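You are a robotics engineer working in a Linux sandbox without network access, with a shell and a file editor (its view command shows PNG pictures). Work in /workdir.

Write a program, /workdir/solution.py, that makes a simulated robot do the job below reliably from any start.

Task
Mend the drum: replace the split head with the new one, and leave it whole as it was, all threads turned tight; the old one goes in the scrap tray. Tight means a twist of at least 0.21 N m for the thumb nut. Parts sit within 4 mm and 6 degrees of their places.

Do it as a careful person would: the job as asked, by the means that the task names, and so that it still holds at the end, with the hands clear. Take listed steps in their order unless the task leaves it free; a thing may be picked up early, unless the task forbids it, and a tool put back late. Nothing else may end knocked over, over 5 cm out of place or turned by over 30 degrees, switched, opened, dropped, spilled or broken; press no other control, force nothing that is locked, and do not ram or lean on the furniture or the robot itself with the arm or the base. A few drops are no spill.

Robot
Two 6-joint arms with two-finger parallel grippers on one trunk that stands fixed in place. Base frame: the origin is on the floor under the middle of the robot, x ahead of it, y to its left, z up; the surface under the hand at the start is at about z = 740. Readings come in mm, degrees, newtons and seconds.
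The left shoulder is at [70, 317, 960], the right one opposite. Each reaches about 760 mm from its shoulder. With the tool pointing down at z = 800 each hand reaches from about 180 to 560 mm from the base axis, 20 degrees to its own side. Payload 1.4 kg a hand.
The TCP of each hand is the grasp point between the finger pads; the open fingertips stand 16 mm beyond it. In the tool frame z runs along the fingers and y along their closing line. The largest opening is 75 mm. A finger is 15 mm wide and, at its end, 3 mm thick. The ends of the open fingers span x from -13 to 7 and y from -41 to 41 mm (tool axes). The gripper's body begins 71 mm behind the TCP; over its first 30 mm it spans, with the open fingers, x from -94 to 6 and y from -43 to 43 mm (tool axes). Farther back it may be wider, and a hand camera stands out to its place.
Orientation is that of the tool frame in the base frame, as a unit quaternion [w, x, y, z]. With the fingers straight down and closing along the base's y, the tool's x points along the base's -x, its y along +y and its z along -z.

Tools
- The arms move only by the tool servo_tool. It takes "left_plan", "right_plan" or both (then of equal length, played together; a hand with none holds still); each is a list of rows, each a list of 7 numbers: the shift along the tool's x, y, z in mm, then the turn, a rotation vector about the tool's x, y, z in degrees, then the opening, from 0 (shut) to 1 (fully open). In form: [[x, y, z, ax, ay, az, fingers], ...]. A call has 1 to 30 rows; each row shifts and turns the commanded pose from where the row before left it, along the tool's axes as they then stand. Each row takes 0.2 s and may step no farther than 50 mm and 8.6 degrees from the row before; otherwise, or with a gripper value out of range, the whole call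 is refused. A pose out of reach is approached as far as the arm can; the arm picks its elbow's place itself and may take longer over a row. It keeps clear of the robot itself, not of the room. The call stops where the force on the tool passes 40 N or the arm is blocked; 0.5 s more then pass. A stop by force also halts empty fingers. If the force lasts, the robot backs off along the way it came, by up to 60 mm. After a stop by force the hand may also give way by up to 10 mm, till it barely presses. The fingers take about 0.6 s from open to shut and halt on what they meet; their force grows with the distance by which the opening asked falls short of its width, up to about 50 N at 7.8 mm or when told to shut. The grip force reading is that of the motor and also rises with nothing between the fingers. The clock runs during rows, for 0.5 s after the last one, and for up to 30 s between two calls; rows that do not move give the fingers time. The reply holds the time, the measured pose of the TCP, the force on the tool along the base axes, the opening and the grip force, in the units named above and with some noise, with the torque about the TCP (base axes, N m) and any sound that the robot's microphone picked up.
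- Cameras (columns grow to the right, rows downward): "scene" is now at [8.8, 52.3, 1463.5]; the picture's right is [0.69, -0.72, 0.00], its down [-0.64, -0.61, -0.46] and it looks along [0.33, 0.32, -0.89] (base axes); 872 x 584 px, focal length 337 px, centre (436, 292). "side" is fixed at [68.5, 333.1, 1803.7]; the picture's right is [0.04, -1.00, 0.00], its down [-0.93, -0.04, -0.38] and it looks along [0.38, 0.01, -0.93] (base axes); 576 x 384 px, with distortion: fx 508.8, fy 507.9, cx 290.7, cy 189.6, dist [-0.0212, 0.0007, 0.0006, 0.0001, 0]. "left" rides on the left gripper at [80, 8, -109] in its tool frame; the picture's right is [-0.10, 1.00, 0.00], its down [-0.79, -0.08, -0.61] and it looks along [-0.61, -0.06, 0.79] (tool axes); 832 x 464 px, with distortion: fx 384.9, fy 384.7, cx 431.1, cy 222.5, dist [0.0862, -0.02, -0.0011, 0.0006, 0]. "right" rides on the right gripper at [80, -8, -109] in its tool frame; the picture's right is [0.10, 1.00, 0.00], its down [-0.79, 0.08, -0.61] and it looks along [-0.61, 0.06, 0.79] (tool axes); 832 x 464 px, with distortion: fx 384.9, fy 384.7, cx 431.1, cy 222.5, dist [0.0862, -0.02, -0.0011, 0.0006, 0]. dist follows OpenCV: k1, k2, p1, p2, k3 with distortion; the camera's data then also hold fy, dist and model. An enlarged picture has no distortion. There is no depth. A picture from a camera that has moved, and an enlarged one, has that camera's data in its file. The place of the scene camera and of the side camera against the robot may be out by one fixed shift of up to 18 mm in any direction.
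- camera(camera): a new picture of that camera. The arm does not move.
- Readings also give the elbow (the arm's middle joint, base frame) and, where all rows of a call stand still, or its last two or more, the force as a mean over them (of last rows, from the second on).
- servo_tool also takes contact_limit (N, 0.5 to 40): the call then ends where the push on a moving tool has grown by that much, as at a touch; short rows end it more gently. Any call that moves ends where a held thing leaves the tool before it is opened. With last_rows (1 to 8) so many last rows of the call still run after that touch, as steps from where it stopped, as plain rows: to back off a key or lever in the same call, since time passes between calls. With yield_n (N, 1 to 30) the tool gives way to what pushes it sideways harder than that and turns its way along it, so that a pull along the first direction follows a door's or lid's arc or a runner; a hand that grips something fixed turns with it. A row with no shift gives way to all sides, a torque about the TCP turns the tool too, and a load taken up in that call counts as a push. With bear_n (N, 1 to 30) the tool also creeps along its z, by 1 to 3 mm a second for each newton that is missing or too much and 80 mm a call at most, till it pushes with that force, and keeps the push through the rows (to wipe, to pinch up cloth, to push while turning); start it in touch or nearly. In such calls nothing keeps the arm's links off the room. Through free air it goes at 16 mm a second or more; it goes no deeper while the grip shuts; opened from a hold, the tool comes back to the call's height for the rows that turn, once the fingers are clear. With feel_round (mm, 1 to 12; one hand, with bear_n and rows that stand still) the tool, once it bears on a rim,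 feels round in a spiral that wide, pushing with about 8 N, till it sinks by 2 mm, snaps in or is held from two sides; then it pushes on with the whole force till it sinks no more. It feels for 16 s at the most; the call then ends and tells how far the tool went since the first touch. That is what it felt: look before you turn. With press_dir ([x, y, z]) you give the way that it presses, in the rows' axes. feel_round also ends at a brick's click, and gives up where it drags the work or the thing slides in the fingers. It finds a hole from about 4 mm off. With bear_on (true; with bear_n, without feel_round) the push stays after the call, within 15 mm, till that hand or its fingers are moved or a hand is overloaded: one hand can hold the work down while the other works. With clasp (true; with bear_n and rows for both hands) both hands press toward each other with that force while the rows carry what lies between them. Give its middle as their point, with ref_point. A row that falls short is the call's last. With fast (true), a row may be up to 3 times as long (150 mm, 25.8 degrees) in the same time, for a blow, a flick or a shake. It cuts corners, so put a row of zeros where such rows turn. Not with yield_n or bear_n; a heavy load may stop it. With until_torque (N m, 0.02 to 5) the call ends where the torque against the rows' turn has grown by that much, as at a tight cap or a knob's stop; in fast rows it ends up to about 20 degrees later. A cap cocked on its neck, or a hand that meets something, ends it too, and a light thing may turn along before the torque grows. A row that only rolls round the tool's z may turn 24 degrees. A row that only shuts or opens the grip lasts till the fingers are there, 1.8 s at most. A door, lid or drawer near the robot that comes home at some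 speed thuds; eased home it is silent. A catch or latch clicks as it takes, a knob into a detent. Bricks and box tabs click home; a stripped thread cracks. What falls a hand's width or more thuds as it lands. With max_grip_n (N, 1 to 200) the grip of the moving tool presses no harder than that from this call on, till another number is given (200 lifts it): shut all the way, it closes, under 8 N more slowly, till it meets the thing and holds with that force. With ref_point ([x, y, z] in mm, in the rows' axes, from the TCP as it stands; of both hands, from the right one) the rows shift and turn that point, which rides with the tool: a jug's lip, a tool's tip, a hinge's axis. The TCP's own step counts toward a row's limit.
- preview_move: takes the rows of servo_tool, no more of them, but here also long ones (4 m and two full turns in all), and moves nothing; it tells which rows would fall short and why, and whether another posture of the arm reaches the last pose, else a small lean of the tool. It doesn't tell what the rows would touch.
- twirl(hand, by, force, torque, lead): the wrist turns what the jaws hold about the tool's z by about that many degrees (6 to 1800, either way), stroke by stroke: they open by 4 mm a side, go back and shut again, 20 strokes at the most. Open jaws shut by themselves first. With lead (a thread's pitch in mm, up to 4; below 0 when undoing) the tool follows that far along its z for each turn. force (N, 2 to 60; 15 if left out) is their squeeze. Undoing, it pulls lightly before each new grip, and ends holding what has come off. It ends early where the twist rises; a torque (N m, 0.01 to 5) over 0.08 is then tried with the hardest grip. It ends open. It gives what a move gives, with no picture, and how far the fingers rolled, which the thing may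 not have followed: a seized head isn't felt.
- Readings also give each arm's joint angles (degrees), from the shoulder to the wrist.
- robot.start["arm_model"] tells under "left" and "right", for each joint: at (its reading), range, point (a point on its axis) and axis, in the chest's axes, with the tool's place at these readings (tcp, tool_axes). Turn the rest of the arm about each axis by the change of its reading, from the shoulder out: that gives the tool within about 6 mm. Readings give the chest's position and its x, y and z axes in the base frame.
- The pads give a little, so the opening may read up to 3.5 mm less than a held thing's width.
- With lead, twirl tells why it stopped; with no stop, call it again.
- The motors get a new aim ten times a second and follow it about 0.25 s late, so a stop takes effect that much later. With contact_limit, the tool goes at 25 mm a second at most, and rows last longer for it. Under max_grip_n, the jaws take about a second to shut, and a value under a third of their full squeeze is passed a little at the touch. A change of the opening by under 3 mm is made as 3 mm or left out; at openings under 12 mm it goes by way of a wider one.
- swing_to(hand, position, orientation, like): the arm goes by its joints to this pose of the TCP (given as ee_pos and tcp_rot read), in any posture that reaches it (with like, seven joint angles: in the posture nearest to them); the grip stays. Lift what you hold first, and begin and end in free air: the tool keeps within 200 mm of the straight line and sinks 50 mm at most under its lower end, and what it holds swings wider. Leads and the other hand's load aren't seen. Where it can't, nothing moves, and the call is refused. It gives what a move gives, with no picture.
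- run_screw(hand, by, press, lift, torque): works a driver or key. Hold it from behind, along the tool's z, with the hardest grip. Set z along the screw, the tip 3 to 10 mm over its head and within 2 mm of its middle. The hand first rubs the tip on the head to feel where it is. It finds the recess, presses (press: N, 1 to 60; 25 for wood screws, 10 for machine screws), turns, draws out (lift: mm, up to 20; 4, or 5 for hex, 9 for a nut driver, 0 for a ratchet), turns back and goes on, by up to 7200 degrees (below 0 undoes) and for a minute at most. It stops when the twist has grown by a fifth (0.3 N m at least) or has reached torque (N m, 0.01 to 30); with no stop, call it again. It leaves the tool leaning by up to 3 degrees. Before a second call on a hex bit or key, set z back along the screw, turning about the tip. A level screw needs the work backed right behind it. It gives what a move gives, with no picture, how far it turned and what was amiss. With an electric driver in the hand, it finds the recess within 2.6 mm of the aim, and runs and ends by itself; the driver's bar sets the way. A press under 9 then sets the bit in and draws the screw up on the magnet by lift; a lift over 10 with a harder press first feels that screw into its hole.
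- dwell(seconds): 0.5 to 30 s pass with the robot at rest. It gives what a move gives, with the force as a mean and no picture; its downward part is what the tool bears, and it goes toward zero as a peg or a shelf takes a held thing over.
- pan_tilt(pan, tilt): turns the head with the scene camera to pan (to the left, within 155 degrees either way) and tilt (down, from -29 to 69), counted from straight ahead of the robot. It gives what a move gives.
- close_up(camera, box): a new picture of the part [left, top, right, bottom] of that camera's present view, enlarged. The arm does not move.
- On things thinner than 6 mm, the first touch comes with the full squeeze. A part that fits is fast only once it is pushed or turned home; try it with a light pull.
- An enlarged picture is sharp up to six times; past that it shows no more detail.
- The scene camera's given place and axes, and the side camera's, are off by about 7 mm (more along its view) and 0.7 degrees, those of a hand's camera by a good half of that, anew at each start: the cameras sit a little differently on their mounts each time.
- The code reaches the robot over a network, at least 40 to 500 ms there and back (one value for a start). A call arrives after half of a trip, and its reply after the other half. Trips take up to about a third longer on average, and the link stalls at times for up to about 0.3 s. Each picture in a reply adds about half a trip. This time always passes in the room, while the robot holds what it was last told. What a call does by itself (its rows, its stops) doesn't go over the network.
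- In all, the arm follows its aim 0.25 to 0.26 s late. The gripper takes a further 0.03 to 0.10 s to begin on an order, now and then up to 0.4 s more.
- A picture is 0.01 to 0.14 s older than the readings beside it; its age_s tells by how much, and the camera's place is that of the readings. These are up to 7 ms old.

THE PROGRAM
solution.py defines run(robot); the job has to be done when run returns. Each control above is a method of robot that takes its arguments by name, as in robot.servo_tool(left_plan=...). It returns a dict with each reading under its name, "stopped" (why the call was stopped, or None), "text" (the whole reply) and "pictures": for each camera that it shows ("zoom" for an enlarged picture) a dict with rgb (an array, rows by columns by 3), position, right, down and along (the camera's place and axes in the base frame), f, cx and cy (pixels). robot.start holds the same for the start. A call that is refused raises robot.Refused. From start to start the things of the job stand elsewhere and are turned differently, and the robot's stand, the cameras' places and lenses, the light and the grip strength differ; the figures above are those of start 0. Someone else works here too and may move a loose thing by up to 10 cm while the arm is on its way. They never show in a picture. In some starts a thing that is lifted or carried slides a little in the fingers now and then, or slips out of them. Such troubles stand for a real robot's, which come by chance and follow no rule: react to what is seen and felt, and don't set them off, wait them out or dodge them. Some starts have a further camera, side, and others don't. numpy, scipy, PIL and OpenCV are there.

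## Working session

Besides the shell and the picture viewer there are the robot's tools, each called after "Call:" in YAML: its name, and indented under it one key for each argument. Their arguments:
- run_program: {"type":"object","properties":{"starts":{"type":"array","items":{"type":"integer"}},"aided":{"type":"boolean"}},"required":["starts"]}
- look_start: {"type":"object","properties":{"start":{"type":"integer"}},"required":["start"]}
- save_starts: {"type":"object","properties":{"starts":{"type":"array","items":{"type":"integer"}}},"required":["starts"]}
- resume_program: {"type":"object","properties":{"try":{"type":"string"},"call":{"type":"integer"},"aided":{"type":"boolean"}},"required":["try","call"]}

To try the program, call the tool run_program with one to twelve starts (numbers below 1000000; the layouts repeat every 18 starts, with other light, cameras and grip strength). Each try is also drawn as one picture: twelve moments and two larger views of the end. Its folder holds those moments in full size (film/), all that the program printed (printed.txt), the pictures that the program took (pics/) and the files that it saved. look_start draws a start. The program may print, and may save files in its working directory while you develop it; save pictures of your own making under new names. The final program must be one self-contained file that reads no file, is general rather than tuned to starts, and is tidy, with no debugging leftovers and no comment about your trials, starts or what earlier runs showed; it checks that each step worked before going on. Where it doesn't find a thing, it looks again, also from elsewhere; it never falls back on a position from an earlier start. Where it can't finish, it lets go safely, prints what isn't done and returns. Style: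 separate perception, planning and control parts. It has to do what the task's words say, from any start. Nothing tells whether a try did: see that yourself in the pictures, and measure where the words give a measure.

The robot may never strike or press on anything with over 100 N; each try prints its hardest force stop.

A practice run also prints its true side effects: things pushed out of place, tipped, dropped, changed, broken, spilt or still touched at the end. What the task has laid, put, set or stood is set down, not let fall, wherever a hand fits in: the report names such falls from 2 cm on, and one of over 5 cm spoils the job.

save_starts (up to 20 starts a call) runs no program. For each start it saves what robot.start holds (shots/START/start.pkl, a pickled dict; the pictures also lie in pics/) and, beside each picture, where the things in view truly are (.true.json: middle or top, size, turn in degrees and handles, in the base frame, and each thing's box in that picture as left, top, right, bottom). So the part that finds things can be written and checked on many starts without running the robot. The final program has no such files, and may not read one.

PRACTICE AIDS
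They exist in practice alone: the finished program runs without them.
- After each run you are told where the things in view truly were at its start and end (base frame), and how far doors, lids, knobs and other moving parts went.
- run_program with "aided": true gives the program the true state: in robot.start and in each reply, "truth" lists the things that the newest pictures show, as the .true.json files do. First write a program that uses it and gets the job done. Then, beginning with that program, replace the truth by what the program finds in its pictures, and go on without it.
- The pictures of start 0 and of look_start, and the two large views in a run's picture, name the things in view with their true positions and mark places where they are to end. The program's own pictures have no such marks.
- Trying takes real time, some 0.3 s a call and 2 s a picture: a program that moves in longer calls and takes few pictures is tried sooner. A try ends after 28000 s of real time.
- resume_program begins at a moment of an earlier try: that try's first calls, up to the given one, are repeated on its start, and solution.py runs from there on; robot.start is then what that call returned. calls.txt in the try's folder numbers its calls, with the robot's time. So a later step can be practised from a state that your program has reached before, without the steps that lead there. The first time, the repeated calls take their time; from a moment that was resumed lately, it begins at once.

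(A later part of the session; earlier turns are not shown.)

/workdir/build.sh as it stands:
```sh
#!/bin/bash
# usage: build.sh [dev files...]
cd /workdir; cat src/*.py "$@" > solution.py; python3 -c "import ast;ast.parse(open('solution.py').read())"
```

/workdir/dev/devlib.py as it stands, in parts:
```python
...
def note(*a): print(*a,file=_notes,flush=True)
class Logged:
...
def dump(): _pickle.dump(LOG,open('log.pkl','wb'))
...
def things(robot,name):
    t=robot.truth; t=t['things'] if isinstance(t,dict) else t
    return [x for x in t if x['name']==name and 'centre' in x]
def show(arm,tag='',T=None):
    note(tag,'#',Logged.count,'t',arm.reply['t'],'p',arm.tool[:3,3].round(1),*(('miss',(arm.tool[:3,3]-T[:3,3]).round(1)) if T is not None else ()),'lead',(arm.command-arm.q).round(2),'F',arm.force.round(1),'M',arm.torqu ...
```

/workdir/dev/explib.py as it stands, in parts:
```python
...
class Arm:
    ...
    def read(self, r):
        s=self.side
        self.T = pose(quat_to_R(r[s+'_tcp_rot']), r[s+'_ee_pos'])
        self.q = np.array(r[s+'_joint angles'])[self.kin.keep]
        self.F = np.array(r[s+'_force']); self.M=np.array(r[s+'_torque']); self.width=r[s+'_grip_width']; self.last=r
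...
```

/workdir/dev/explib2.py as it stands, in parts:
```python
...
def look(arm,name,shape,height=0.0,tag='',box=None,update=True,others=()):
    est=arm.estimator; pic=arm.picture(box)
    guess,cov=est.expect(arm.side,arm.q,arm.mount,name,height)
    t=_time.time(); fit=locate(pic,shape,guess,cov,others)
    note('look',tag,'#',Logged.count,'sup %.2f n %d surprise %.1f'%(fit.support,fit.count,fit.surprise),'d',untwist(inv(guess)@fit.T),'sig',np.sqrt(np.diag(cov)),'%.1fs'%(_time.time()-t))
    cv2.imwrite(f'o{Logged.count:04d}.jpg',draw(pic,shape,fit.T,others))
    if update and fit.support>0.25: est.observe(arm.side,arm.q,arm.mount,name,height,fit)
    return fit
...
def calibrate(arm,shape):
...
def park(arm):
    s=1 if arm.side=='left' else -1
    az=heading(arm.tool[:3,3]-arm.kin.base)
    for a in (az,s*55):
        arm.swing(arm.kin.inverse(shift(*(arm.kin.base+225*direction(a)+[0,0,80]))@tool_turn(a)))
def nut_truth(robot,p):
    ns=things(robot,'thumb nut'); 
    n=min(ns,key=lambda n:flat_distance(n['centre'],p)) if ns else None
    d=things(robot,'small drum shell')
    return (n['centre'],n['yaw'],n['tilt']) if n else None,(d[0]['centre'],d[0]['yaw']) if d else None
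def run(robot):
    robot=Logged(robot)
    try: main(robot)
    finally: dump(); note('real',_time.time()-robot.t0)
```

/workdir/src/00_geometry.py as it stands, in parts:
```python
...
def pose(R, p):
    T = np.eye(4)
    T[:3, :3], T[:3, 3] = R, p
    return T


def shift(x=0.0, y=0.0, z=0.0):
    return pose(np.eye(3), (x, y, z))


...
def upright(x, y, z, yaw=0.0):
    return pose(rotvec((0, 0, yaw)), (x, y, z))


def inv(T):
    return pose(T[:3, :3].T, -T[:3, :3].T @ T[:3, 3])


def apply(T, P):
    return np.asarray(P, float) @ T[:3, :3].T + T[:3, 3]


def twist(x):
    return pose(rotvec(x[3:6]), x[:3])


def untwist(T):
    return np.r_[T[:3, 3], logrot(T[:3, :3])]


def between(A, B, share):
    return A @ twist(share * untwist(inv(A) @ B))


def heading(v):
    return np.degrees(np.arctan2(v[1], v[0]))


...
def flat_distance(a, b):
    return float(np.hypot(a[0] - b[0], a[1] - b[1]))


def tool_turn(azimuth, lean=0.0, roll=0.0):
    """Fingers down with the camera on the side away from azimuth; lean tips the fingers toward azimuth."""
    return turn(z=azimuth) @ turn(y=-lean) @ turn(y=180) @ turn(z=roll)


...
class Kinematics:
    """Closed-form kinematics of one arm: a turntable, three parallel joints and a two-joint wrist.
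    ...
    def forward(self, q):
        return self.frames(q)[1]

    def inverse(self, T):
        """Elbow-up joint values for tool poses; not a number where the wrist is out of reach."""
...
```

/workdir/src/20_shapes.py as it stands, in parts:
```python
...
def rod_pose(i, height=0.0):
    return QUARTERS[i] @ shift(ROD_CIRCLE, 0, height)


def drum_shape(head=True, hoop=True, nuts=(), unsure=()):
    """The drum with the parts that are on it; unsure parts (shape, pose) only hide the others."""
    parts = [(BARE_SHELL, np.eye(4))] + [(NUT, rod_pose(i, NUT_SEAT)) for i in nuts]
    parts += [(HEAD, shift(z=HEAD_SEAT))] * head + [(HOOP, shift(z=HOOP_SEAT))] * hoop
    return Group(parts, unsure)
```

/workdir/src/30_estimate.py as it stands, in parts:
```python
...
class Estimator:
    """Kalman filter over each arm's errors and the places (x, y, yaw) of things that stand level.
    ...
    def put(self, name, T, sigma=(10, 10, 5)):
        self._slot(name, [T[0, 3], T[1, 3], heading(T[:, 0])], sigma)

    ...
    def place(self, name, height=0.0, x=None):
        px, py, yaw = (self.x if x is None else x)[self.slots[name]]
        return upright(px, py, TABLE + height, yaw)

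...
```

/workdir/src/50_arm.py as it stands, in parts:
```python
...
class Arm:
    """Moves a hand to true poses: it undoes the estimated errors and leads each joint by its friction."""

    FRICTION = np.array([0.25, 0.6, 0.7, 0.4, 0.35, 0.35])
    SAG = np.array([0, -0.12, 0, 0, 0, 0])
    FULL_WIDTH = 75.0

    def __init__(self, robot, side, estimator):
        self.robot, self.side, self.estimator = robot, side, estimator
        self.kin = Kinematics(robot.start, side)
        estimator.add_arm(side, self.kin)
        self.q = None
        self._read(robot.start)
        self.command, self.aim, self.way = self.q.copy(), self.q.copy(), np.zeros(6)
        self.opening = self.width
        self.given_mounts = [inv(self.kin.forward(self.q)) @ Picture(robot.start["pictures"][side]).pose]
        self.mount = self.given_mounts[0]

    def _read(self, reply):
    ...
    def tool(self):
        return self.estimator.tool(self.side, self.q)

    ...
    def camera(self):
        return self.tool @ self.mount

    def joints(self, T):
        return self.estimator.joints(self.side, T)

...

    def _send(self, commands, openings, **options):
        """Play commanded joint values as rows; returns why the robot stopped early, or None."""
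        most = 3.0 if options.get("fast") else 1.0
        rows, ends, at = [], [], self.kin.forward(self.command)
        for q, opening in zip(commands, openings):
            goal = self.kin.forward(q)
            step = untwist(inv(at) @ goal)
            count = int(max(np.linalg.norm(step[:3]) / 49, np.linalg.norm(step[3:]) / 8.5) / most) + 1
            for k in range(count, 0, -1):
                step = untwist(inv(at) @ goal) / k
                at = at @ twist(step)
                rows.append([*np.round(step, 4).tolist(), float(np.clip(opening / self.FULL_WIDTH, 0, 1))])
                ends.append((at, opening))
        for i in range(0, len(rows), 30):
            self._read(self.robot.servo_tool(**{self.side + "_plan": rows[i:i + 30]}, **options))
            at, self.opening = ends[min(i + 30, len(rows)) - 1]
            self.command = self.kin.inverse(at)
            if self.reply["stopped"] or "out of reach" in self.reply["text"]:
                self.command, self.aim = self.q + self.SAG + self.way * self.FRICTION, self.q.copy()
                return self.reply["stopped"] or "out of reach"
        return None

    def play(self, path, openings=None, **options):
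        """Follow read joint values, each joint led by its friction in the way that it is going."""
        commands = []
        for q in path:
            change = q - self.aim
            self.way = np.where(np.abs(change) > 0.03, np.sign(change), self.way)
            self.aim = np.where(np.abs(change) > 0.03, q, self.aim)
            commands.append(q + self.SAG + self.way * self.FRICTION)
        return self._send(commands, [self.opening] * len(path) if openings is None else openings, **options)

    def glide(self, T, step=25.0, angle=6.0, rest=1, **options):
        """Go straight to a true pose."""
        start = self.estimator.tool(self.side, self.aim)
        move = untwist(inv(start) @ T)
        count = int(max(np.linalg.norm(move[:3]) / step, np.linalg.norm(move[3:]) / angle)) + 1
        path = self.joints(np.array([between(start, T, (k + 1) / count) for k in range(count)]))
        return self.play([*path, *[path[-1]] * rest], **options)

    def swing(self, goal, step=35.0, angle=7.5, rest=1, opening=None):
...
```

```bash
cd /workdir && cat runs/008_start1/notes.txt | cut -c1-200 | head -130
```

```text
   # 1 servo_tool None ['right hand out of reach, approached as far as the arm can: row 6 (row 6: joint 4 at its end (1 is at the shoulder); short by 10.0 mm and 3.0 degrees)']
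   # 2 servo_tool None ['right hand out of reach, approached as far as the arm can: row 6 (row 6: joint 4 at its end (1 is at the shoulder); short by 20.0 mm and 5.0 degrees)']
parked # 2 t 3.7 p [ 288.6 -306.3 1035.5] lead [-0.25 -0.72 -0.7   0.4   0.35 -0.35] F [-0.3  0.  -1. ] M [-0.02 -0.07 -0.06] w 75.0 0.0
   # 3 preview_move None ['every row is in reach']
every row is in reach
swing_to # 4 t 4.8 p [ 288.6 -296.3 1036.3] lead [ 0.23 -0.64 -0.58  0.32  0.37 -0.35] F [ 1.1 -0.5 -0.9] M [-0.05 -0.02  0.  ] w 75.0 0.0
   # 5 servo_tool None ['right hand out of reach, approached as far as the arm can: row 1 (row 1: joint 4 at its end (1 is at the shoulder); short by 9.0 mm and 3.0 degrees)']
wiggle # 5 t 5.6 p [ 285.2 -293.1 1032.4] lead [0.25 0.48 0.7  0.4  0.35 0.35] F [ 1.1 -0.1  2.4] M [-0.04  0.03  0.  ] w 75.0 0.0
[0. 0. 0. 0. 0. 0.]
wiggle # 6 t 7.0 p [ 297.6 -308.9 1049.5] lead [-0.18 -0.19 -0.36 -0.38 -0.39 -0.09] F [-0.1  1.  -2. ] M [ 0.03  0.05 -0.03] w 75.0 0.0
[-0.07 -0.53 -0.34 -0.02  0.04 -0.26]
wiggle # 7 t 8.5 p [ 285.2 -293.3 1033.9] lead [0.41 0.92 0.7  0.53 0.25 0.16] F [ 0.5 -1.   1.6] M [-0.03 -0.03  0.01] w 75.0 0.0
[-0.16 -0.44  0.   -0.13  0.1   0.19]
wiggle # 8 t 9.9 p [ 299.  -308.1 1050.7] lead [-0.25 -0.26  0.01 -0.35 -0.49 -0.39] F [-0.5  1.  -3.2] M [ 0.04  0.02 -0.06] w 75.0 0.2
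[ 0.   -0.46 -0.71 -0.05  0.14  0.04]
fingers 0.88919862582059 [  82.01    8.77 -115.38  -27.96  -31.     91.86] [  80.97    8.47 -110.19  -28.41  -31.45   91.89]
look  # 11 sup 0.63 n 981 surprise 0.9 d [ 6.65 -7.37 -2.44 -1.42 -0.51 -2.57] sig [21.89 20.94 12.69  3.4   3.59  3.94] 1.0s
look  # 13 sup 0.64 n 962 surprise 0.2 d [ 0.07  0.25  0.5  -0.05 -0.04 -0.02] sig [5.62 5.5  1.81 1.13 1.01 0.23] 0.6s
skip 80 5
look  # 15 sup 0.62 n 828 surprise 4.0 d [-0.41  2.8   0.39  0.16 -0.12  0.15] sig [2.7  2.95 1.38 0.29 0.3  0.32] 0.5s
look  # 17 sup 0.63 n 960 surprise 2.6 d [-0.99 -0.09  0.35 -0.07 -0.16  0.06] sig [1.6  1.53 0.77 0.25 0.27 0.17] 0.5s
skip -80 5
look  # 19 sup 0.54 n 790 surprise 6.7 d [-0.59 -1.76  0.46 -0.1   0.18 -0.21] sig [1.07 1.02 0.75 0.15 0.15 0.17] 0.1s
errors [-0.2  -0.34 -0.05 -0.28  1.33 -1.77 -3.04  0.67 -3.08  0.43  0.09 -0.06 -1.14 -0.27 -3.44 -0.21 -0.33 -0.72  0.08  0.01 -0.01 -0.12 -0.01 -0.04] [417.09   6.97 -90.09]
above # 20 t 32.2 p [317.3   8.3 882.3] miss [-1.5  0.5 -1.7] lead [-0.2  -1.15  0.96 -0.78  0.37  0.49] F [ 4.2 -3.1  0.6] M [0.02 0.05 0.03] w 50.0 0.0
look  # 21 sup 0.64 n 409 surprise 5.9 d [ 2.64 -2.43  0.09 -0.13 -0.13 -0.23] sig [1.62 1.51 0.84 0.34 0.24 0.16] 0.4s
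down # 22 t 34.5 p [317.    8.5 853.8] miss [-1.8  0.8 -0.2] lead [-0.13  0.75  0.21 -0.21 -0.32 -0.13] F [ 0.9 -0.7  2.2] M [ 0.03  0.   -0.06] w 50.0 0.0
settled # 25 t 37.7 p [318.4   8.6 852.4] miss [-0.5  0.8 -1.6] lead [ 0.19 -0.71  0.35  0.35 -0.39  0.28] F [ 3.6 -6.4  0.3] M [ 0.   -0.01  0.01] w 50.0 0.0
grip # 26 t 40.3 p [318.2   8.9 851.9] miss [-0.6  1.1 -2.1] lead [ 0.13 -0.71  0.25  0.43 -0.28  0.22] F [ 1.4 -2.  -0.3] M [-0.05  0.01  0.07] w 28.0 16.4
turn # 27 t 41.5 p [318.6   9.  852.1] miss [ 0.   1.  -1.9] lead [ 0.24  0.73 -1.59  1.   -0.38 -2.11] F [-1.3  2.7  1. ] M [ 0.07  0.25 -0.27] w 28.0 17.0
turn # 28 t 44.3 p [317.8   8.6 852.3] miss [ 0.4  0.7 -2. ] lead [ 0.06  0.27 -0.83  0.6  -0.28 -0.63] F [-2.9  3.8 -0.3] M [ 0.09  0.01 -0.12] w 28.0 16.6
turn # 29 t 47.3 p [317.7   7.3 853.2] miss [ 0.4  0.8 -1.3] lead [ 0.2  -0.62  0.26  0.08 -0.56 -0.32] F [ 5.4 -4.6  0.3] M [ 0.04  0.2  -0.08] w 28.0 17.1
pull # 30 t 48.6 p [317.3   7.9 853.4] miss [-0.   1.4 -4.1] lead [ 0.15 -0.96 -1.31  1.08 -0.47 -0.28] F [-2.8  2.1 -5.4] M [-0.07  0.09 -0.08] w 28.0 16.9
TRUTH 0 0.17879447048721886 (([318.0, 7.0, 831.0], 45.0, 0), ([417.0, 7.0, 783.0], -135.0))
open # 33 t 51.3 p [317.4   7.4 852.8] miss [ 0.1  0.9 -1.7] lead [ 0.17  0.46  0.33 -0.07 -0.42 -0.12] F [ 0.4 -0.4  1.1] M [ 0.02 -0.02 -0.04] w 48.0 0.1
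back # 34 t 54.4 p [316.9   9.  849.8] miss [-2.   1.2 -4.7] lead [-0.04 -0.09  0.4  -0.23  0.19  0.61] F [ 2.3 -2.1  1.3] M [-0.01  0.03  0.02] w 48.0 0.1
look  # 35 sup 0.53 n 282 surprise 2.2 d [ 0.41 -0.97  0.09  0.02  0.06 -0.16] sig [1.18 0.95 0.67 0.2  0.19 0.17] 0.4s
TRUTH (([318.0, 7.0, 831.0], 45.0, 0), ([417.0, 7.0, 783.0], -135.0))
grip # 36 t 57.5 p [318.    7.7 849.8] miss [-0.8 -0.1 -4.7] lead [ 0.03 -0.05  0.32  0.25 -0.05  0.43] F [ 1.7 -1.7  0.6] M [-0.01  0.08 -0.01] w 28.0 16.6
turn # 37 t 58.7 p [318.3   9.2 849.9] miss [-0.4  1.2 -4.6] lead [ 0.24  0.1  -1.24  0.96 -0.43 -0.69] F [-2.5  4.6 -3.5] M [ 0.06  0.07 -0.08] w 28.0 16.6
turn # 38 t 61.4 p [317.2   8.8 850.4] miss [-0.2  1.  -4.4] lead [ 0.13 -0.32 -0.49  0.28 -0.17 -0.51] F [-1.1  2.9  0.2] M [-0.12  0.02 -0.1 ] w 28.0 16.5
turn # 39 t 64.5 p [317.4   7.  850.9] miss [ 0.1  0.5 -4.1] lead [ 0.23 -1.32  0.65 -0.08 -0.43 -0.68] F [ 3.6 -3.8 -0.3] M [-0.13 -0.09 -0.07] w 28.0 16.8
pull # 40 t 65.7 p [316.8   7.4 851.1] miss [-0.5  0.9 -6.9] lead [ 0.24 -1.56 -1.03  0.99 -0.44 -0.41] F [-1.9  0.6 -6. ] M [-0.23 -0.07 -0.07] w 28.0 16.5
TRUTH 1 0.2856032580377814 (([318.0, 7.0, 832.0], -135.0, 0), ([417.0, 7.0, 783.0], -135.0))
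open # 43 t 68.5 p [317.2   7.  850.4] miss [-0.1  0.5 -4.6] lead [ 0.24 -0.28  0.81 -0.32 -0.44 -0.31] F [ 2.  -1.7  0.8] M [ 0.04  0.   -0.03] w 48.0 0.0
back # 44 t 71.5 p [317.4   9.8 850. ] miss [-1.5  2.  -5. ] lead [-0.22 -0.35  0.76 -0.72  0.31  0.28] F [ 2.1 -1.7  1.9] M [ 0.06  0.08 -0.01] w 48.0 0.0
look  # 45 sup 0.52 n 279 surprise 2.4 d [ 0.1  -1.02  0.19 -0.01  0.06 -0.11] sig [1.25 1.03 0.75 0.21 0.2  0.17] 0.4s
TRUTH (([318.0, 7.0, 832.0], -135.0, 0), ([417.0, 7.0, 783.0], -135.0))
grip # 46 t 74.6 p [318.4   8.6 849.8] miss [-0.4  0.8 -5.2] lead [-0.11 -0.18  0.39  0.04 -0.    0.07] F [ 2.  -2.2  0.4] M [-0.01  0.09 -0.04] w 28.0 16.3
turn # 47 t 75.8 p [318.4   9.9 850. ] miss [-0.2  1.9 -5. ] lead [ 0.19 -0.12 -1.01  0.61 -0.48 -0.84] F [-1.9  4.4 -4.1] M [ 0.13  0.12 -0.09] w 28.0 16.2
turn # 48 t 78.5 p [316.3  10.1 850.7] miss [-1.1  2.3 -4.6] lead [ 0.14 -0.13 -0.9   0.35 -0.23 -0.65] F [-2.2  3.3 -1.6] M [-0.2   0.05 -0.09] w 28.0 16.8
turn # 49 t 81.5 p [316.9   6.4 851.2] miss [-0.4 -0.1 -4.3] lead [ 0.16 -1.29  0.49  0.09 -0.01 -0.49] F [ 4.1 -3.2 -0.7] M [-0.07  0.07 -0.09] w 28.0 16.2
pull # 50 t 82.8 p [316.4   7.5 851.7] miss [-0.9  1.  -6.8] lead [ 0.16 -1.5  -1.15  1.04 -0.18 -0.49] F [-1.5  0.5 -7.4] M [-0.15  0.07 -0.06] w 28.0 16.6
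TRUTH 2 0.49514893505897817 (([318.0, 8.0, 833.0], 45.0, 0), ([417.0, 7.0, 783.0], -135.0))
open # 53 t 85.5 p [316.5   7.5 850.6] miss [-0.8  1.  -4.9] lead [ 0.17 -0.22  0.59 -0.28 -0.24 -0.27] F [ 0.8 -0.7  0.1] M [ 0.03 -0.04 -0.05] w 48.0 0.0
back # 54 t 88.6 p [318.3   8.4 850. ] miss [-0.6  0.6 -5.5] lead [-0.13 -0.62  1.04 -0.56  0.13  0.52] F [ 2.2 -2.4  1.4] M [0.   0.05 0.03] w 48.0 0.1
look  # 55 sup 0.50 n 294 surprise 3.9 d [ 0.95 -1.34 -0.73 -0.03  0.15 -0.26] sig [1.32 1.09 0.83 0.21 0.21 0.18] 0.4s
TRUTH (([318.0, 8.0, 832.0], 45.0, 0), ([417.0, 7.0, 783.0], -135.0))
grip # 56 t 91.7 p [318.3   8.8 849.7] miss [-0.6  1.  -5.8] lead [-0.11 -0.51  0.78 -0.37  0.01  0.28] F [ 1.7 -2.   0.9] M [0.04 0.15 0.06] w 28.0 16.7
turn # 57 t 93.0 p [318.2  10.5 850.1] miss [-0.4  2.5 -5.4] lead [ 0.18 -0.23 -0.95  0.43 -0.52 -0.85] F [-2.8  5.1 -4.4] M [ 0.03 -0.05 -0.07] w 28.0 16.0
turn # 58 t 95.7 p [316.6   9.8 850.7] miss [-0.8  2.  -5.1] lead [ 0.14 -0.1  -1.03  0.6  -0.17 -0.9 ] F [1.8 0.1 0.3] M [-0.1   0.19 -0.09] w 28.0 16.6
turn # 59 t 98.8 p [316.9   7.3 851.1] miss [-0.4  0.8 -4.9] lead [ 0.18 -1.45  0.65 -0.16 -0.28 -0.73] F [ 4.8 -3.3 -0.7] M [-0.25 -0.08 -0.06] w 28.0 17.0
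pull # 60 t 100.0 p [316.2   7.7 851.2] miss [-1.1  1.2 -7.8] lead [ 0.23 -1.76 -0.96  0.81 -0.34 -0.32] F [-2.5  1.8 -6.6] M [-0.22 -0.07 -0.05] w 28.0 16.1
TRUTH 3 0.08327504665066954 (([318.0, 8.0, 833.0], -135.0, 0), ([417.0, 7.0, 783.0], -135.0))
open # 63 t 103.6 p [316.5   7.2 850.8] miss [-0.8  0.7 -5.2] lead [ 0.27 -0.35  0.75 -0.36 -0.39 -0.39] F [-0.1  0.  -0.2] M [ 0.    0.02 -0.04] w 48.0 0.0
back # 64 t 106.6 p [317.6   8.  851.4] miss [-1.3  0.2 -4.6] lead [-0.08 -0.31  0.82 -0.46  0.3   0.31] F [ 1.1 -2.   0.5] M [-0.01  0.05  0.  ] w 48.0 0.0
look  # 65 sup 0.50 n 295 surprise 4.5 d [-0.04 -1.62  0.06 -0.02  0.13 -0.17] sig [1.39 1.14 0.9  0.22 0.21 0.19] 0.4s
TRUTH (([318.0, 8.0, 833.0], -135.0, 0), ([417.0, 7.0, 783.0], -135.0))
grip # 66 t 109.9 p [317.5   8.3 851.1] miss [-1.4  0.5 -4.9] lead [ 0.02 -0.4   0.81 -0.52  0.01  0.21] F [ 1.2 -1.5  0.7] M [0.03 0.02 0.02] w 28.0 16.9
turn # 67 t 111.2 p [317.9   9.5 851.4] miss [-0.7  1.5 -4.6] lead [ 0.2  -0.33 -0.55  0.11 -0.29 -0.73] F [-3.6  4.8 -3.4] M [ 0.05  0.04 -0.07] w 28.0 16.7
turn # 68 t 113.8 p [317.9   8.2 852.2] miss [ 0.5  0.3 -4.1] lead [ 0.14 -0.52 -0.08  0.06 -0.17 -0.8 ] F [ 3.6 -1.5  0. ] M [-0.15  0.07 -0.06] w 28.0 15.9
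turn # 69 t 116.9 p [317.7   8.  852.4] miss [ 0.4  1.5 -4.1] lead [ 0.17 -1.28  0.62 -0.23 -0.64 -0.37] F [ 3.9 -2.7 -0.9] M [-0.24 -0.02 -0.07] w 28.0 17.4
pull # 70 t 118.1 p [317.7   8.7 852.8] miss [ 0.4  2.2 -6.7] lead [ 0.1  -1.59 -0.92  0.77 -0.65 -0.34] F [-2.2  1.7 -5.9] M [-0.16 -0.03  0.  ] w 28.0 16.4
TRUTH 4 0.3895585029714539 (([318.0, 8.0, 833.0], 46.0, 0), ([417.0, 7.0, 783.0], -135.0))
open # 73 t 120.8 p [317.6   8.2 852.2] miss [ 0.3  1.7 -4.3] lead [ 0.14 -0.17  0.71 -0.38 -0.59 -0.3 ] F [ 0.9 -1.1  0.3] M [ 0.05 -0.04 -0.06] w 48.0 0.0
back # 74 t 123.9 p [318.9   7.3 853.3] miss [ 0.1 -0.5 -3.2] lead [-0.2  -0.54  1.54 -0.94  0.3   0.7 ] F [ 2.5 -1.8  0.6] M [0.01 0.05 0.07] w 48.0 0.1
look  # 75 sup 0.51 n 301 surprise 3.4 d [ 0.05 -1.46  0.09 -0.01  0.12 -0.15] sig [1.45 1.19 0.96 0.23 0.22 0.2 ] 0.4s
TRUTH (([318.0, 8.0, 833.0], 46.0, 0), ([417.0, 7.0, 783.0], -135.0))
grip # 76 t 127.0 p [318.2   8.7 851.7] miss [-0.7  0.9 -4.8] lead [-0.14 -0.46  0.95 -0.63  0.12  0.26] F [ 0.4 -0.6  0.4] M [-0.04 -0.03  0.01] w 28.0 16.4
turn # 77 t 128.2 p [318.3   9.4 851.9] miss [-0.3  1.5 -4.6] lead [ 0.26 -0.6  -0.18 -0.19 -0.55 -0.52] F [-2.9  5.1 -4.4] M [-0.05  0.01 -0.06] w 28.0 16.2
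turn # 78 t 131.4 p [317.2   9.2 852.3] miss [-0.2  1.3 -4.5] lead [ 0.14 -0.57 -0.15 -0.11 -0.29 -0.54] F [-2.5  3.6 -3. ] M [-0.12  0.07 -0.03] w 28.0 17.0
turn # 79 t 134.5 p [317.3   7.5 853. ] miss [-0.  1. -4.] lead [ 0.16 -1.76  1.37 -0.93 -0.35 -1.01] F [ 3.5 -3.  -0.7] M [-0.36 -0.22 -0.05] w 28.0 16.9
pull # 80 t 135.7 p [317.    7.8 853.2] miss [-0.3  1.3 -6.8] lead [ 0.1  -1.86 -0.58  0.47 -0.25 -0.56] F [-0.4  0.3 -5.5] M [-0.25 -0.06 -0.06] w 28.0 17.1
TRUTH 5 0.19217197489138016 (([318.0, 8.0, 834.0], -134.0, 0), ([417.0, 7.0, 783.0], -135.0))
open # 83 t 138.5 p [317.2   7.1 852.5] miss [-0.1  0.6 -4.5] lead [ 0.19 -0.45  1.08 -0.72 -0.34  0.1 ] F [ 2.  -1.4  0.3] M [0.   0.04 0.  ] w 48.0 0.1
back # 84 t 141.5 p [318.4   7.8 851.7] miss [-0.5  0.1 -5.3] lead [-0.16 -0.61  1.13 -0.57  0.27  0.49] F [ 2.5 -2.5  0.8] M [0.02 0.03 0.06] w 48.0 0.0
look  # 85 sup 0.50 n 296 surprise 5.0 d [-0.18 -1.71  0.28 -0.04  0.13 -0.14] sig [1.51 1.23 1.02 0.23 0.23 0.2 ] 0.3s
TRUTH (([318.0, 8.0, 834.0], -134.0, 0), ([417.0, 7.0, 783.0], -135.0))
grip # 86 t 144.6 p [318.2   8.4 850.1] miss [-0.7  0.6 -6.9] lead [-0.13 -0.58  0.64 -0.09  0.15  0.27] F [ 1.5 -1.5  0.2] M [-0.07  0.02  0.04] w 28.2 16.0
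turn # 87 t 145.8 p [318.3   9.2 850.1] miss [-0.3  1.2 -6.9] lead [ 0.15 -0.97 -0.08 -0.08 -0.23 -0.54] F [-3.8  7.3 -5.7] M [-0.11 -0.15 -0.09] w 28.2 16.3
turn # 88 t 148.6 p [316.8   9.4 850.9] miss [-0.6  1.5 -6.4] lead [ 0.16 -0.7  -0.39  0.16 -0.25 -0.63] F [-8.3  7.  -4.2] M [-0.13 -0.01 -0.07] w 28.0 17.0
turn # 89 t 151.8 p [316.3   5.5 851.5] miss [-1. -1. -6.] lead [ 0.43 -1.64  0.7   0.   -0.28 -0.23] F [ 6.1 -7.2 -2.1] M [ 0.13  0.24 -0.1 ] w 28.0 16.5
pull # 90 t 153.0 p [316.2   6.7 851.6] miss [-1.1  0.2 -8.9] lead [ 0.27 -1.93 -0.99  1.06 -0.19 -0.17] F [-2.4  0.6 -8.3] M [-0.13  0.05 -0.06] w 28.0 16.8
TRUTH 6 0.08402944054660111 (([318.0, 6.0, 834.0], 46.0, 0), ([417.0, 7.0, 783.0], -135.0))
open # 93 t 155.8 p [316.6   6.4 851.1] miss [-0.7 -0.1 -6.4] lead [ 0.28 -0.48  0.63 -0.06 -0.23 -0.02] F [ 1.  -1.2 -0.4] M [-0.01 -0.01 -0.06] w 48.0 0.0
back # 94 t 158.8 p [317.7   8.1 852.1] miss [-1.2  0.3 -5.4] lead [-0.09 -0.46  0.86 -0.46  0.26  0.31] F [ 2.7 -2.1  1.3] M [0.06 0.05 0.03] w 48.0 0.1
look  # 95 sup 0.50 n 293 surprise 8.4 d [ 0.04 -1.7   0.93 -0.15 -0.04  0.08] sig [1.56 1.28 1.08 0.24 0.23 0.21] 0.4s
TRUTH (([318.0, 6.0, 834.0], 46.0, 0), ([417.0, 7.0, 783.0], -135.0))
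grip # 96 t 161.9 p [317.7   7.6 851.7] miss [-1.2 -0.2 -5.8] lead [ 0.1  -0.47  0.69 -0.19 -0.07  0.13] F [ 0.9 -0.7  0.2] M [-0.05  0.05 -0.04] w 28.0 16.6
turn # 97 t 163.1 p [318.4   9.1 852.1] miss [-0.2  1.1 -5.4] lead [ 0.19 -0.76 -0.08 -0.17 -0.32 -0.6 ] F [-3.5  4.5 -4.3] M [-0.05 -0.11 -0.09] w 28.0 16.9
turn # 98 t 165.8 p [316.1   7.8 852.8] miss [-1.3 -0.1 -5. ] lead [ 0.31 -0.8   0.1  -0.26  0.01 -0.85] F [ 1.  -0.1 -1.4] M [-0.22  0.24 -0.05] w 28.0 16.6
turn # 99 t 168.8 p [316.4   5.8 853.3] miss [-0.9 -0.7 -4.7] lead [ 0.35 -1.61  0.94 -0.33 -0.18 -0.56] F [ 4.  -3.4  0.3] M [-0.2   0.05 -0.05] w 28.0 16.7
pull # 100 t 170.1 p [316.2   6.4 853.6] miss [-1.1 -0.1 -7.4] lead [ 0.31 -1.87 -0.72  0.73 -0.19 -0.25] F [-3.1  1.5 -5. ] M [-0.22 -0.03 -0.02] w 28.0 16.5
TRUTH 7 0.28884105341819577 (([318.0, 6.0, 835.0], -133.0, 0), ([417.0, 7.0, 783.0], -135.0))
open # 103 t 172.8 p [316.5   6.  852.6] miss [-0.8 -0.5 -5.4] lead [ 0.34 -0.48  0.88 -0.31 -0.23 -0.21] F [ 1.9 -1.6  0.8] M [ 0.04  0.   -0.05] w 48.0 0.1
back # 104 t 175.9 p [319.1   6.8 853.7] miss [ 0.3 -1.  -4.3] lead [-0.12 -0.78  1.61 -0.86  0.16  0.53] F [ 1.8 -2.1  0.7] M [0.01 0.05 0.02] w 48.0 0.0
look  # 105 sup 0.52 n 301 surprise 8.2 d [-0.03 -1.94  0.63 -0.2  -0.02  0.12] sig [1.62 1.32 1.13 0.24 0.24 0.22] 0.4s
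TRUTH (([318.0, 6.0, 835.0], -133.0, 0), ([417.0, 7.0, 783.0], -135.0))
   # 106 servo_tool None ['left hand out of reach, approached as far as the arm can: row 6 (row 6: joint 6 at its end (1 is at the shoulder); short by 2.0 mm and 5.0 degrees)']
up # 106 t 178.4 p [318.6   6.4 862.4] lead [ 0.25  0.48 -0.7   0.4  -0.35  0.35] F [-0.4  0.5 -1.1] M [-0.06  0.04  0.04] w 48.0 0.0
TRUTH (([318.0, 6.0, 835.0], -133.0, 0), ([417.0, 7.0, 783.0], -135.0))
real 351.06980633735657
```

```bash
cd /workdir && cat > dev/t9.py <<'EOF'
exec(open('src/00_geometry.py').read())
import pickle
np.set_printoptions(precision=2, suppress=True, linewidth=200)
def rd(r,side): 
    return pose(Rotation.from_quat(r[side+'_tcp_rot'],scalar_first=True).as_matrix(),r[side+'_ee_pos'])
log=pickle.load(open('runs/008_start1/log.pkl','rb'))
st=log[0][2]; kin=Kinematics(st,'left'); C=rd(st,'left'); print(kin.lo,kin.hi)
for n,(name,kw,r) in enumerate(log):
    if name!='servo_tool' or 'left_plan' not in kw: continue
    qs=[]
    for row in kw['left_plan']: C=C@twist(np.array(row[:6])); qs.append(kin.inverse(C))
    q=kin.inverse(rd(r,'left'))
    if n in (34,44,74): print(np.array(qs))
    if n<36 or n in(44,74): print(n,len(qs),'q',q,'lead',qs[-1]-q,'ja',np.array(r['left_joint angles'])[[0,1,3,4,5,6]])
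EOF
python3 dev/t9.py; ls runs/008_start1/pics | tail -4
```

```text
[-173.  -88.  -88.  -88.  -88. -118.] [148. 118.  85.  88.  88. 118.]
9 17 q [-40.93  19.4  -10.47  70.99  -0.27  -1.54] lead [ 0.01  0.51 -0.66 -0.38  0.15 -0.09] ja [41.  19.4 79.5 71.  89.7  1.6]
12 9 q [-47.26  30.9  -14.65  64.07  10.05 -49.64] lead [ 0.06  0.9  -0.38 -0.4   0.3  -0.07] ja [47.2 31.  75.2 64.2 99.9 49.6]
14 10 q [-40.68   6.23  34.23  15.23  -0.8    0.76] lead [ 0.45 -0.48  0.55 -0.44 -0.53  0.82] ja [ 40.7   6.3 124.2  15.3  89.2  -0.8]
16 10 q [-32.17  28.36 -10.24  62.83 -13.06  53.44] lead [ 0.16  0.72 -0.72  0.44 -0.38  0.19] ja [ 32.2  28.4  79.7  62.9  77.  -53.5]
18 9 q [-40.02  49.63 -44.09  84.7   -1.84  11.42] lead [-0.16  0.93 -1.    0.62  0.37 -0.19] ja [ 40.   49.7  45.7  84.8  88.1 -11.5]
20 14 q [-54.38  30.32  -1.49  62.35  -1.21  86.48] lead [-0.2  -1.15  0.96 -0.78  0.37  0.49] ja [ 54.4  30.2  88.6  62.2  88.8 -86.4]
22 5 q [-54.73  31.69   3.07  55.75  -1.4   86.23] lead [-0.13  0.75  0.21 -0.21 -0.32 -0.13] ja [ 54.7  31.8  92.9  55.8  88.6 -86.2]
23 2 q [-54.5   31.97   2.79  56.23  -1.39  86.25] lead [ 0.09  0.75 -0.74 -0.   -0.34  0.46] ja [ 54.5  32.1  92.7  56.3  88.6 -86.2]
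24 2 q [-54.69  32.22   2.23  55.82  -1.35  86.41] lead [-0.08  0.49 -0.38 -0.19 -0.37  0.5 ] ja [ 54.7  32.2  92.2  55.8  88.6 -86.4]
25 2 q [-54.59  32.11   2.75  55.87  -1.34  86.63] lead [ 0.19 -0.71  0.35  0.35 -0.39  0.28] ja [ 54.6  32.1  92.8  55.9  88.6 -86.7]
26 2 q [-54.53  32.11   2.86  55.8   -1.45  86.69] lead [ 0.13 -0.71  0.25  0.42 -0.28  0.22] ja [ 54.5  32.   93.   55.7  88.6 -86.7]
27 3 q [-54.13  34.19  -0.52  56.91  -1.41  72.64] lead [ 0.24  0.73 -1.59  1.   -0.38 -2.11] ja [ 54.2  34.3  89.4  57.   88.7 -72.6]
28 10 q [-47.99  41.12 -12.06  61.63  -1.9    3.1 ] lead [ 0.06  0.27 -0.83  0.6  -0.28 -0.63] ja [48.  41.2 77.9 61.7 88.1 -3.1]
29 12 q [-41.72  31.71   3.33  54.98  -1.69 -80.88] lead [ 0.2  -0.62  0.26  0.08 -0.56 -0.32] ja [41.7 31.7 93.3 55.  88.2 80.8]
30 3 q [-41.66  31.81   3.15  55.37  -1.78 -80.91] lead [ 0.15 -0.96 -1.31  1.08 -0.47 -0.28] ja [41.7 31.8 93.2 55.3 88.2 81. ]
32 3 q [-41.69  31.8    3.31  55.05  -1.74 -81.09] lead [ 0.18  0.49  0.28  0.01 -0.52 -0.11] ja [41.7 31.8 93.3 55.  88.2 81.1]
33 2 q [-41.67  31.83   3.26  55.13  -1.84 -81.08] lead [ 0.17  0.46  0.33 -0.07 -0.42 -0.12] ja [41.7 31.8 93.3 55.1 88.1 81.1]
[[-42.51  34.92  -2.53  58.04  -2.3  -62.99]
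 [-43.51  37.44  -6.69  59.77  -2.31 -46.  ]
 [-44.9   39.46 -10.09  61.24  -2.29 -29.39]
 [-46.56  40.78 -12.34  62.25  -1.55 -13.04]
 [-48.34  41.25 -13.17  62.66  -1.48   3.18]
 [-50.12  39.62 -11.07  61.62  -1.4   19.39]
 [-51.78  38.34  -8.92  60.76  -1.3   35.74]
 [-53.18  36.35  -5.6   59.42  -1.21  52.33]
 [-54.2   33.84  -1.49  57.77  -1.11  69.31]
 [-54.72  31.06   2.99  56.02  -1.03  86.79]
 [-54.72  32.42   3.22  55.62  -1.03  86.79]
 [-54.72  32.42   3.22  55.62  -1.03  86.79]]
34 12 q [-54.68  32.51   2.82  55.85  -1.22  86.18] lead [-0.04 -0.09  0.4  -0.23  0.19  0.61] ja [ 54.7  32.5  92.9  55.8  88.8 -86.1]
[[-42.5   34.88  -2.59  58.14  -2.3  -62.99]
 [-43.51  37.4   -6.75  59.87  -2.31 -46.  ]
 [-44.9   39.43 -10.15  61.33  -2.29 -29.39]
 [-46.55  40.75 -12.41  62.34  -1.55 -13.04]
 [-48.34  41.22 -13.24  62.76  -1.48   3.18]
 [-50.12  39.59 -11.13  61.72  -1.4   19.39]
 [-51.78  38.31  -8.98  60.86  -1.31  35.74]
 [-53.18  36.32  -5.66  59.52  -1.21  52.33]
 [-54.2   33.81  -1.55  57.87  -1.11  69.31]
 [-54.72  31.02   2.93  56.12  -1.03  86.79]
 [-54.72  32.38   3.16  55.72  -1.03  86.79]
 [-54.72  32.38   3.16  55.72  -1.03  86.79]]
44 12 q [-54.5   32.73   2.4   56.44  -1.34  86.51] lead [-0.22 -0.35  0.76 -0.72  0.31  0.28] ja [ 54.5  32.7  92.5  56.4  88.7 -86.5]
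[[-42.5   34.77  -2.78  58.43  -2.3  -62.99]
 [-43.51  37.3   -6.94  60.16  -2.31 -46.  ]
 [-44.9   39.33 -10.34  61.62  -2.29 -29.39]
 [-46.55  40.66 -12.6   62.63  -1.55 -13.04]
 [-48.33  41.13 -13.44  63.05  -1.48   3.18]
 [-50.12  39.5  -11.33  62.    -1.4   19.4 ]
 [-51.78  38.22  -9.17  61.15  -1.31  35.74]
 [-53.18  36.21  -5.85  59.81  -1.21  52.33]
 [-54.2   33.7   -1.73  58.17  -1.11  69.31]
 [-54.72  30.91   2.75  56.41  -1.03  86.79]
 [-54.72  32.26   2.99  56.02  -1.03  86.79]
 [-54.72  32.26   2.99  56.02  -1.03  86.79]]
74 12 q [-54.52  32.8    1.45  56.96  -1.33  86.09] lead [-0.2  -0.54  1.53 -0.94  0.3   0.7 ] ja [ 54.5  32.8  91.5  56.9  88.7 -86.1]
132_zoom.json
132_zoom.png
133_zoom.json
133_zoom.png
```

```bash
cd /workdir && python3 - <<'EOF'
s=open('src/50_arm.py').read()
a=s.index('    def _send(')
s=s[:a]+'''    def _send(self, commands, openings, **options):
        """Play commanded joint values as rows; returns why the robot stopped early, or None."""
        most = 3.0 if options.get("fast") else 1.0
        rows, ends, at = [], [], self.kin.forward(self.command)
        for q, opening in zip(commands, openings):
            goal = self.kin.forward(q)
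            step = untwist(inv(at) @ goal)
            count = int(max(np.linalg.norm(step[:3]) / 49, np.linalg.norm(step[3:]) / 8.55) / most) + 1
            for k in range(count, 0, -1):
                step = np.round(untwist(inv(at) @ goal) / k, 8)
                at = at @ twist(step)
                rows.append([*step.tolist(), float(np.clip(opening / self.FULL_WIDTH, 0, 1))])
                ends.append((at, opening))
        for i in range(0, len(rows), 30):
            self._read(self.robot.servo_tool(**{self.side + "_plan": rows[i:i + 30]}, **options))
            at, self.opening = ends[min(i + 30, len(rows)) - 1]
            self.command = self.kin.inverse(at)
            if self.reply["stopped"] or "out of reach" in self.reply["text"]:
                self.command, self.aim = self.q + self.sag, self.q.copy()
                return self.reply["stopped"] or "out of reach"
        return None

    def play(self, path, openings=None, free=False, **options):
        """Follow read joint values, each joint led by its friction in the way that it is going.
        A move through free air also tells how large that friction is."""
        commands, trailing, run = [], self.q.copy() if free else self.aim.copy(), np.zeros(6)
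        for q in path:
            way = np.where(np.abs(q - trailing) > 0.03, np.sign(q - trailing), self.way)
            run = np.where(way == self.way, run, 0) + 0.7 * np.abs(q - trailing)
            trailing += 0.7 * (q - trailing)
            self.way, self.aim = way, q
            commands.append(q + self.sag + way * self.friction)
        stopped = self._send(commands, [self.opening] * len(path) if openings is None else openings, **options)
        if free and not stopped:
            short = np.clip(self.aim - self.q, -0.6, 0.6) * (run > 0.8)
            self.sag = self.sag + 0.15 * short
            self.friction = np.clip(self.friction + 0.15 * short * self.way, 0.3 * self.FRICTION, 3 * self.FRICTION)
        return stopped

    def line(self, T, step=25.0, angle=6.0):
        """Read joint values along the straight way to a true pose."""
        start = self.estimator.tool(self.side, self.aim)
        move = untwist(inv(start) @ T)
        count = int(max(np.linalg.norm(move[:3]) / step, np.linalg.norm(move[3:]) / angle)) + 1
        return list(self.joints(np.array([between(start, T, (k + 1) / count) for k in range(count)])))

    def glide(self, T, step=25.0, angle=6.0, rest=1, **options):
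        """Go straight to a true pose."""
        path = self.line(T, step, angle)
        return self.play(path + path[-1:] * rest, **options)

    def swing(self, goal, step=35.0, angle=7.5, rest=1, opening=None):
        """Go by the joints to read joint values, starting and ending gently."""
        poses = self.kin.forward(np.linspace(self.aim, goal, 9))
        moves = np.array([untwist(inv(a) @ b) for a, b in zip(poses[:-1], poses[1:])])
        count = int(8 * max(np.linalg.norm(moves[:, :3], axis=1).max() / step,
                            np.linalg.norm(moves[:, 3:], axis=1).max() / angle)) + 2
        speed = np.minimum(np.minimum(np.arange(count), np.arange(count)[::-1]) + 1, 2.0)
        path = [self.aim + share * (goal - self.aim) for share in np.cumsum(speed) / speed.sum()] + [goal] * rest
        return self.play(path, None if opening is None else [opening] * len(path), free=True)

    def settle(self, T, tolerance=0.5, tries=5, point=(0, 0, 0)):
        """Nudge the joints that stick until a point of the hand is where the true pose T has it.
        The wrist is left alone once it is nearly right; returns the distance that is left."""
        def miss(q):
            return apply(T, point) - apply(self.estimator.tool(self.side, q), point)

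        for k in range(tries):
            error = self.joints(T) - self.q
            wrist = np.abs(np.r_[error[1:4].sum(), error[4:]]) > 0.45
            if np.linalg.norm(miss(self.q)) < tolerance and not wrist.any():
                break
            error[3:] *= wrist & (k < tries - 2)
            J = np.column_stack([(miss(self.q) - miss(self.q + 0.01 * axis)) / 0.01 for axis in np.eye(6)])
            error[:3] = np.linalg.solve(J[:, :3].T @ J[:, :3] + 0.3 * np.eye(3),
                                        J[:, :3].T @ (miss(self.q) - J[:, 3:] @ error[3:]))
            nudge = np.abs(error) * np.r_[np.linalg.norm(J[:, :3], axis=0), 9, 9, 9] > 0.45 * tolerance
            way = np.sign(error)
            lead = np.clip((self.command - self.q - self.sag) * way, 0.7 * self.friction, 2.5 * self.friction)
            self.way = np.where(nudge, way, self.way)
            self._send([np.where(nudge, self.q + error + self.sag + way * lead, self.command)] * 2, [self.opening] * 2)
            note('     settle', miss(self.q), error * nudge, self.command - self.q)  #DBG
        self.aim = self.q.copy()
        return float(np.linalg.norm(miss(self.q)))

    def grip(self, opening, **options):
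        """Set the fingers' opening in mm with the arm at rest; returns the width that they reach."""
        self._send([self.command], [opening], **options)
        return self.width
'''
s=s.replace("    SAG = np.array([0, -0.12, 0, 0, 0, 0])\n","")
s=s.replace("        self.opening = self.width\n","        self.friction, self.sag = self.FRICTION.copy(), np.zeros(6)\n        self.opening = self.width\n")
open('src/50_arm.py','w').write(s)
s=open('dev/explib2.py').read()
s=s.replace("@tool_turn(a)))","@tool_turn(a,20)))")
s=s.replace("def run(robot):",'''def checkpoint(name,est,arms,**extra):
    d=dict(est={k:v for k,v in est.__dict__.items() if k!='kin'},arms={a.side:{k:v for k,v in a.__dict__.items() if k not in('robot','estimator','kin','reply')} for a in arms},kin={a.side:a.kin.__dict__ for a in arms},extra=extra,count=Logged.count)
    _pickle.dump(d,open(f'ck_{name}.pkl','wb')); note('CHECKPOINT',name,Logged.count)
def restore(robot,path):
    d=_pickle.load(open(path,'rb')); est=Estimator(); est.__dict__.update(d['est']); arms=[]
    robot.n=Logged.count=d['count']
    for side in ('left','right'):
        k=Kinematics.__new__(Kinematics); k.__dict__.update(d['kin'][side]); est.kin[side]=k
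        a=Arm.__new__(Arm); a.__dict__.update(d['arms'][side]); a.robot,a.estimator,a.kin,a.reply=robot,est,k,{'t':0,side+'_grip_force':0}; arms.append(a)
    return est,arms[0],arms[1],d['extra']
def run(robot):''')
open('dev/explib2.py','w').write(s)
EOF
cat > dev/e6.py <<'EOF'
def main(robot):
    est=Estimator(); L=Arm(robot,'left',est); R=Arm(robot,'right',est)
    park(R); show(R,'parked')
    d=things(robot,'small drum shell')[0]
    est.put('drum',upright(d['centre'][0],d['centre'][1],0,d['yaw']+45),(1,1,.5))
    calibrate(L,drum_shape(nuts=range(4)))
    D=est.place('drum')
    i=min(range(4),key=lambda i:flat_distance((D@rod_pose(i))[:3,3],L.kin.base))
    p=(D@rod_pose(i,104))[:3,3]; az=heading(p-L.kin.base)
    def P(psi,dz=0,lean=0): 
        p=(est.place('drum')@rod_pose(i,104.5+dz))[:3,3]
        return shift(*p)@tool_turn(az+psi,lean)@inv(shift(-1,0,10))
    S=105
    L.swing(L.joints(P(-S,30)),opening=50); show(L,'above',P(-S,30))
    look(L,'drum',drum_shape(nuts=range(4)))
    L.glide(P(-S),step=8,free=True); show(L,'down',P(-S)); L.settle(P(-S),0.4,6); show(L,'settled',P(-S)); note(L.friction,L.sag)
    L.grip(24); show(L,'grip',P(-S))
    for a in list(range(-S+3,-S+30,3))+list(range(-S+30,-S+100,10)):
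        L.glide(P(a)); show(L,'turn %d'%(a+S),P(a))
    L.glide(P(S,.6),angle=8); rise=0.58
    for k in range(30):
        back=list(L.joints(np.array([P(s,rise) for s in np.linspace(S,-S,10)])))
        fwd=list(L.joints(np.array([P(s,rise+(s+S)/360) for s in np.linspace(-S,S,10)[1:]])))
        rise+=2*S/360
        L.play(back[:1]*2+back[1:]+back[-1:],[24]+[42]*10+[24],fast=True); show(L,'back',P(-S,rise-.58)); z0=L.tool[2,3]
        L.play(fwd+[L.joints(P(S,rise+3))]*2,fast=True); show(L,'pull',P(S,rise+3))
        dz=L.tool[2,3]-z0
        if k%3==0 or dz>2: robot.camera(camera='left'); note('TRUTH',k,dz,nut_truth(robot,p),_time.time()-robot.t0)
        if dz>2:
            z1=L.tool[2,3]; L.glide(P(S,rise+8),step=2); show(L,'pull more',P(S,rise+8))
            robot.camera(camera='left'); t=nut_truth(robot,p); note('TRUTH',k,t)
            if L.tool[2,3]-z1>3.5: break
            L.glide(P(S,rise),step=3)
    L.glide(P(S,40),step=5); show(L,'up'); L.glide(P(0,40),angle=8); robot.camera(camera='left'); note('TRUTH',nut_truth(robot,p))
    robot.close_up(camera='left',box=[330,100,530,300])
    L.grip(24)
    checkpoint('off',est,[L,R],i=i,az=az,rise=rise)
EOF
./build.sh dev/devlib.py dev/explib2.py dev/e6.py
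```

```text
(no output)
```

Call:
run_program:
  starts: [1]
  aided: true

```text
start 1: the program crashed; ended at 6 s after 2 calls; force stops 0; side effects: none; picture: runs/009_start1/film.png
truly, at the start (base frame, mm): new head middle [609.0, 120.0, 779.0], turned -131.0 degrees; drum hoop middle [417.0, 7.0, 821.0], turned -135.0 degrees; thumb nut middle [417.0, -92.0, 831.0], turned -135.0 degrees; thumb nut middle [516.0, 7.0, 831.0], turned -135.0 degrees; thumb nut middle [417.0, 106.0, 831.0], turned -135.0 degrees; thumb nut middle [318.0, 7.0, 831.0], turned -135.0 degrees; split head middle [417.0, 7.0, 809.0], turned -135.0 degrees; scrap tray top [258.0, -286.0, 744.0], turned -137.0 degrees; small drum shell middle [417.0, 7.0, 783.0], turned -135.0 degrees; scrap tray middle [258.0, -286.0, 755.0], turned -137.0 degrees
truly, at the end (base frame, mm): new head middle [609.0, 120.0, 779.0], turned -131.0 degrees; drum hoop middle [417.0, 7.0, 821.0], turned -135.0 degrees; thumb nut middle [417.0, -92.0, 831.0], turned -135.0 degrees; thumb nut middle [516.0, 7.0, 831.0], turned -135.0 degrees; thumb nut middle [417.0, 106.0, 831.0], turned -135.0 degrees; thumb nut middle [318.0, 7.0, 831.0], turned -135.0 degrees; split head middle [417.0, 7.0, 809.0], turned -135.0 degrees; scrap tray top [258.0, -286.0, 744.0], turned -137.0 degrees; scrap tray middle [258.0, -286.0, 755.0], turned -137.0 degrees
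Traceback (most recent call last):
  File "solution.py", line 920, in run
    try: main(robot)
         ~~~~^^^^^^^
  File "solution.py", line 925, in main
    d=things(robot,'small drum shell')[0]
      ~~~~~~~~~~~~~~~~~~~~~~~~~~~~~~~~^^^
IndexError: list index out of range
```

```bash
cd /workdir && cat runs/009_start1/notes.txt | cut -c1-200 | head -130
```

```text
parked # 2 t 5.7 p [ 192.4 -486.2 1040.4] lead [-0.54  0.1  -0.31 -0.05  0.03  0.14] F [ 0.   1.2 -0.4] M [ 0.03 -0.02  0.02] w 75.0 0.0
real 5.131697177886963
```

```bash
cd /workdir && python3 - <<'EOF'
s=open('dev/e6.py').read()
s=s.replace("    park(R); show(R,'parked')\n    d=things(robot,'small drum shell')[0]\n","    d=things(robot,'small drum shell')[0]\n    park(R); show(R,'parked')\n")
open('dev/e6.py','w').write(s)
EOF
./build.sh dev/devlib.py dev/explib2.py dev/e6.py
```

```text
(no output)
```

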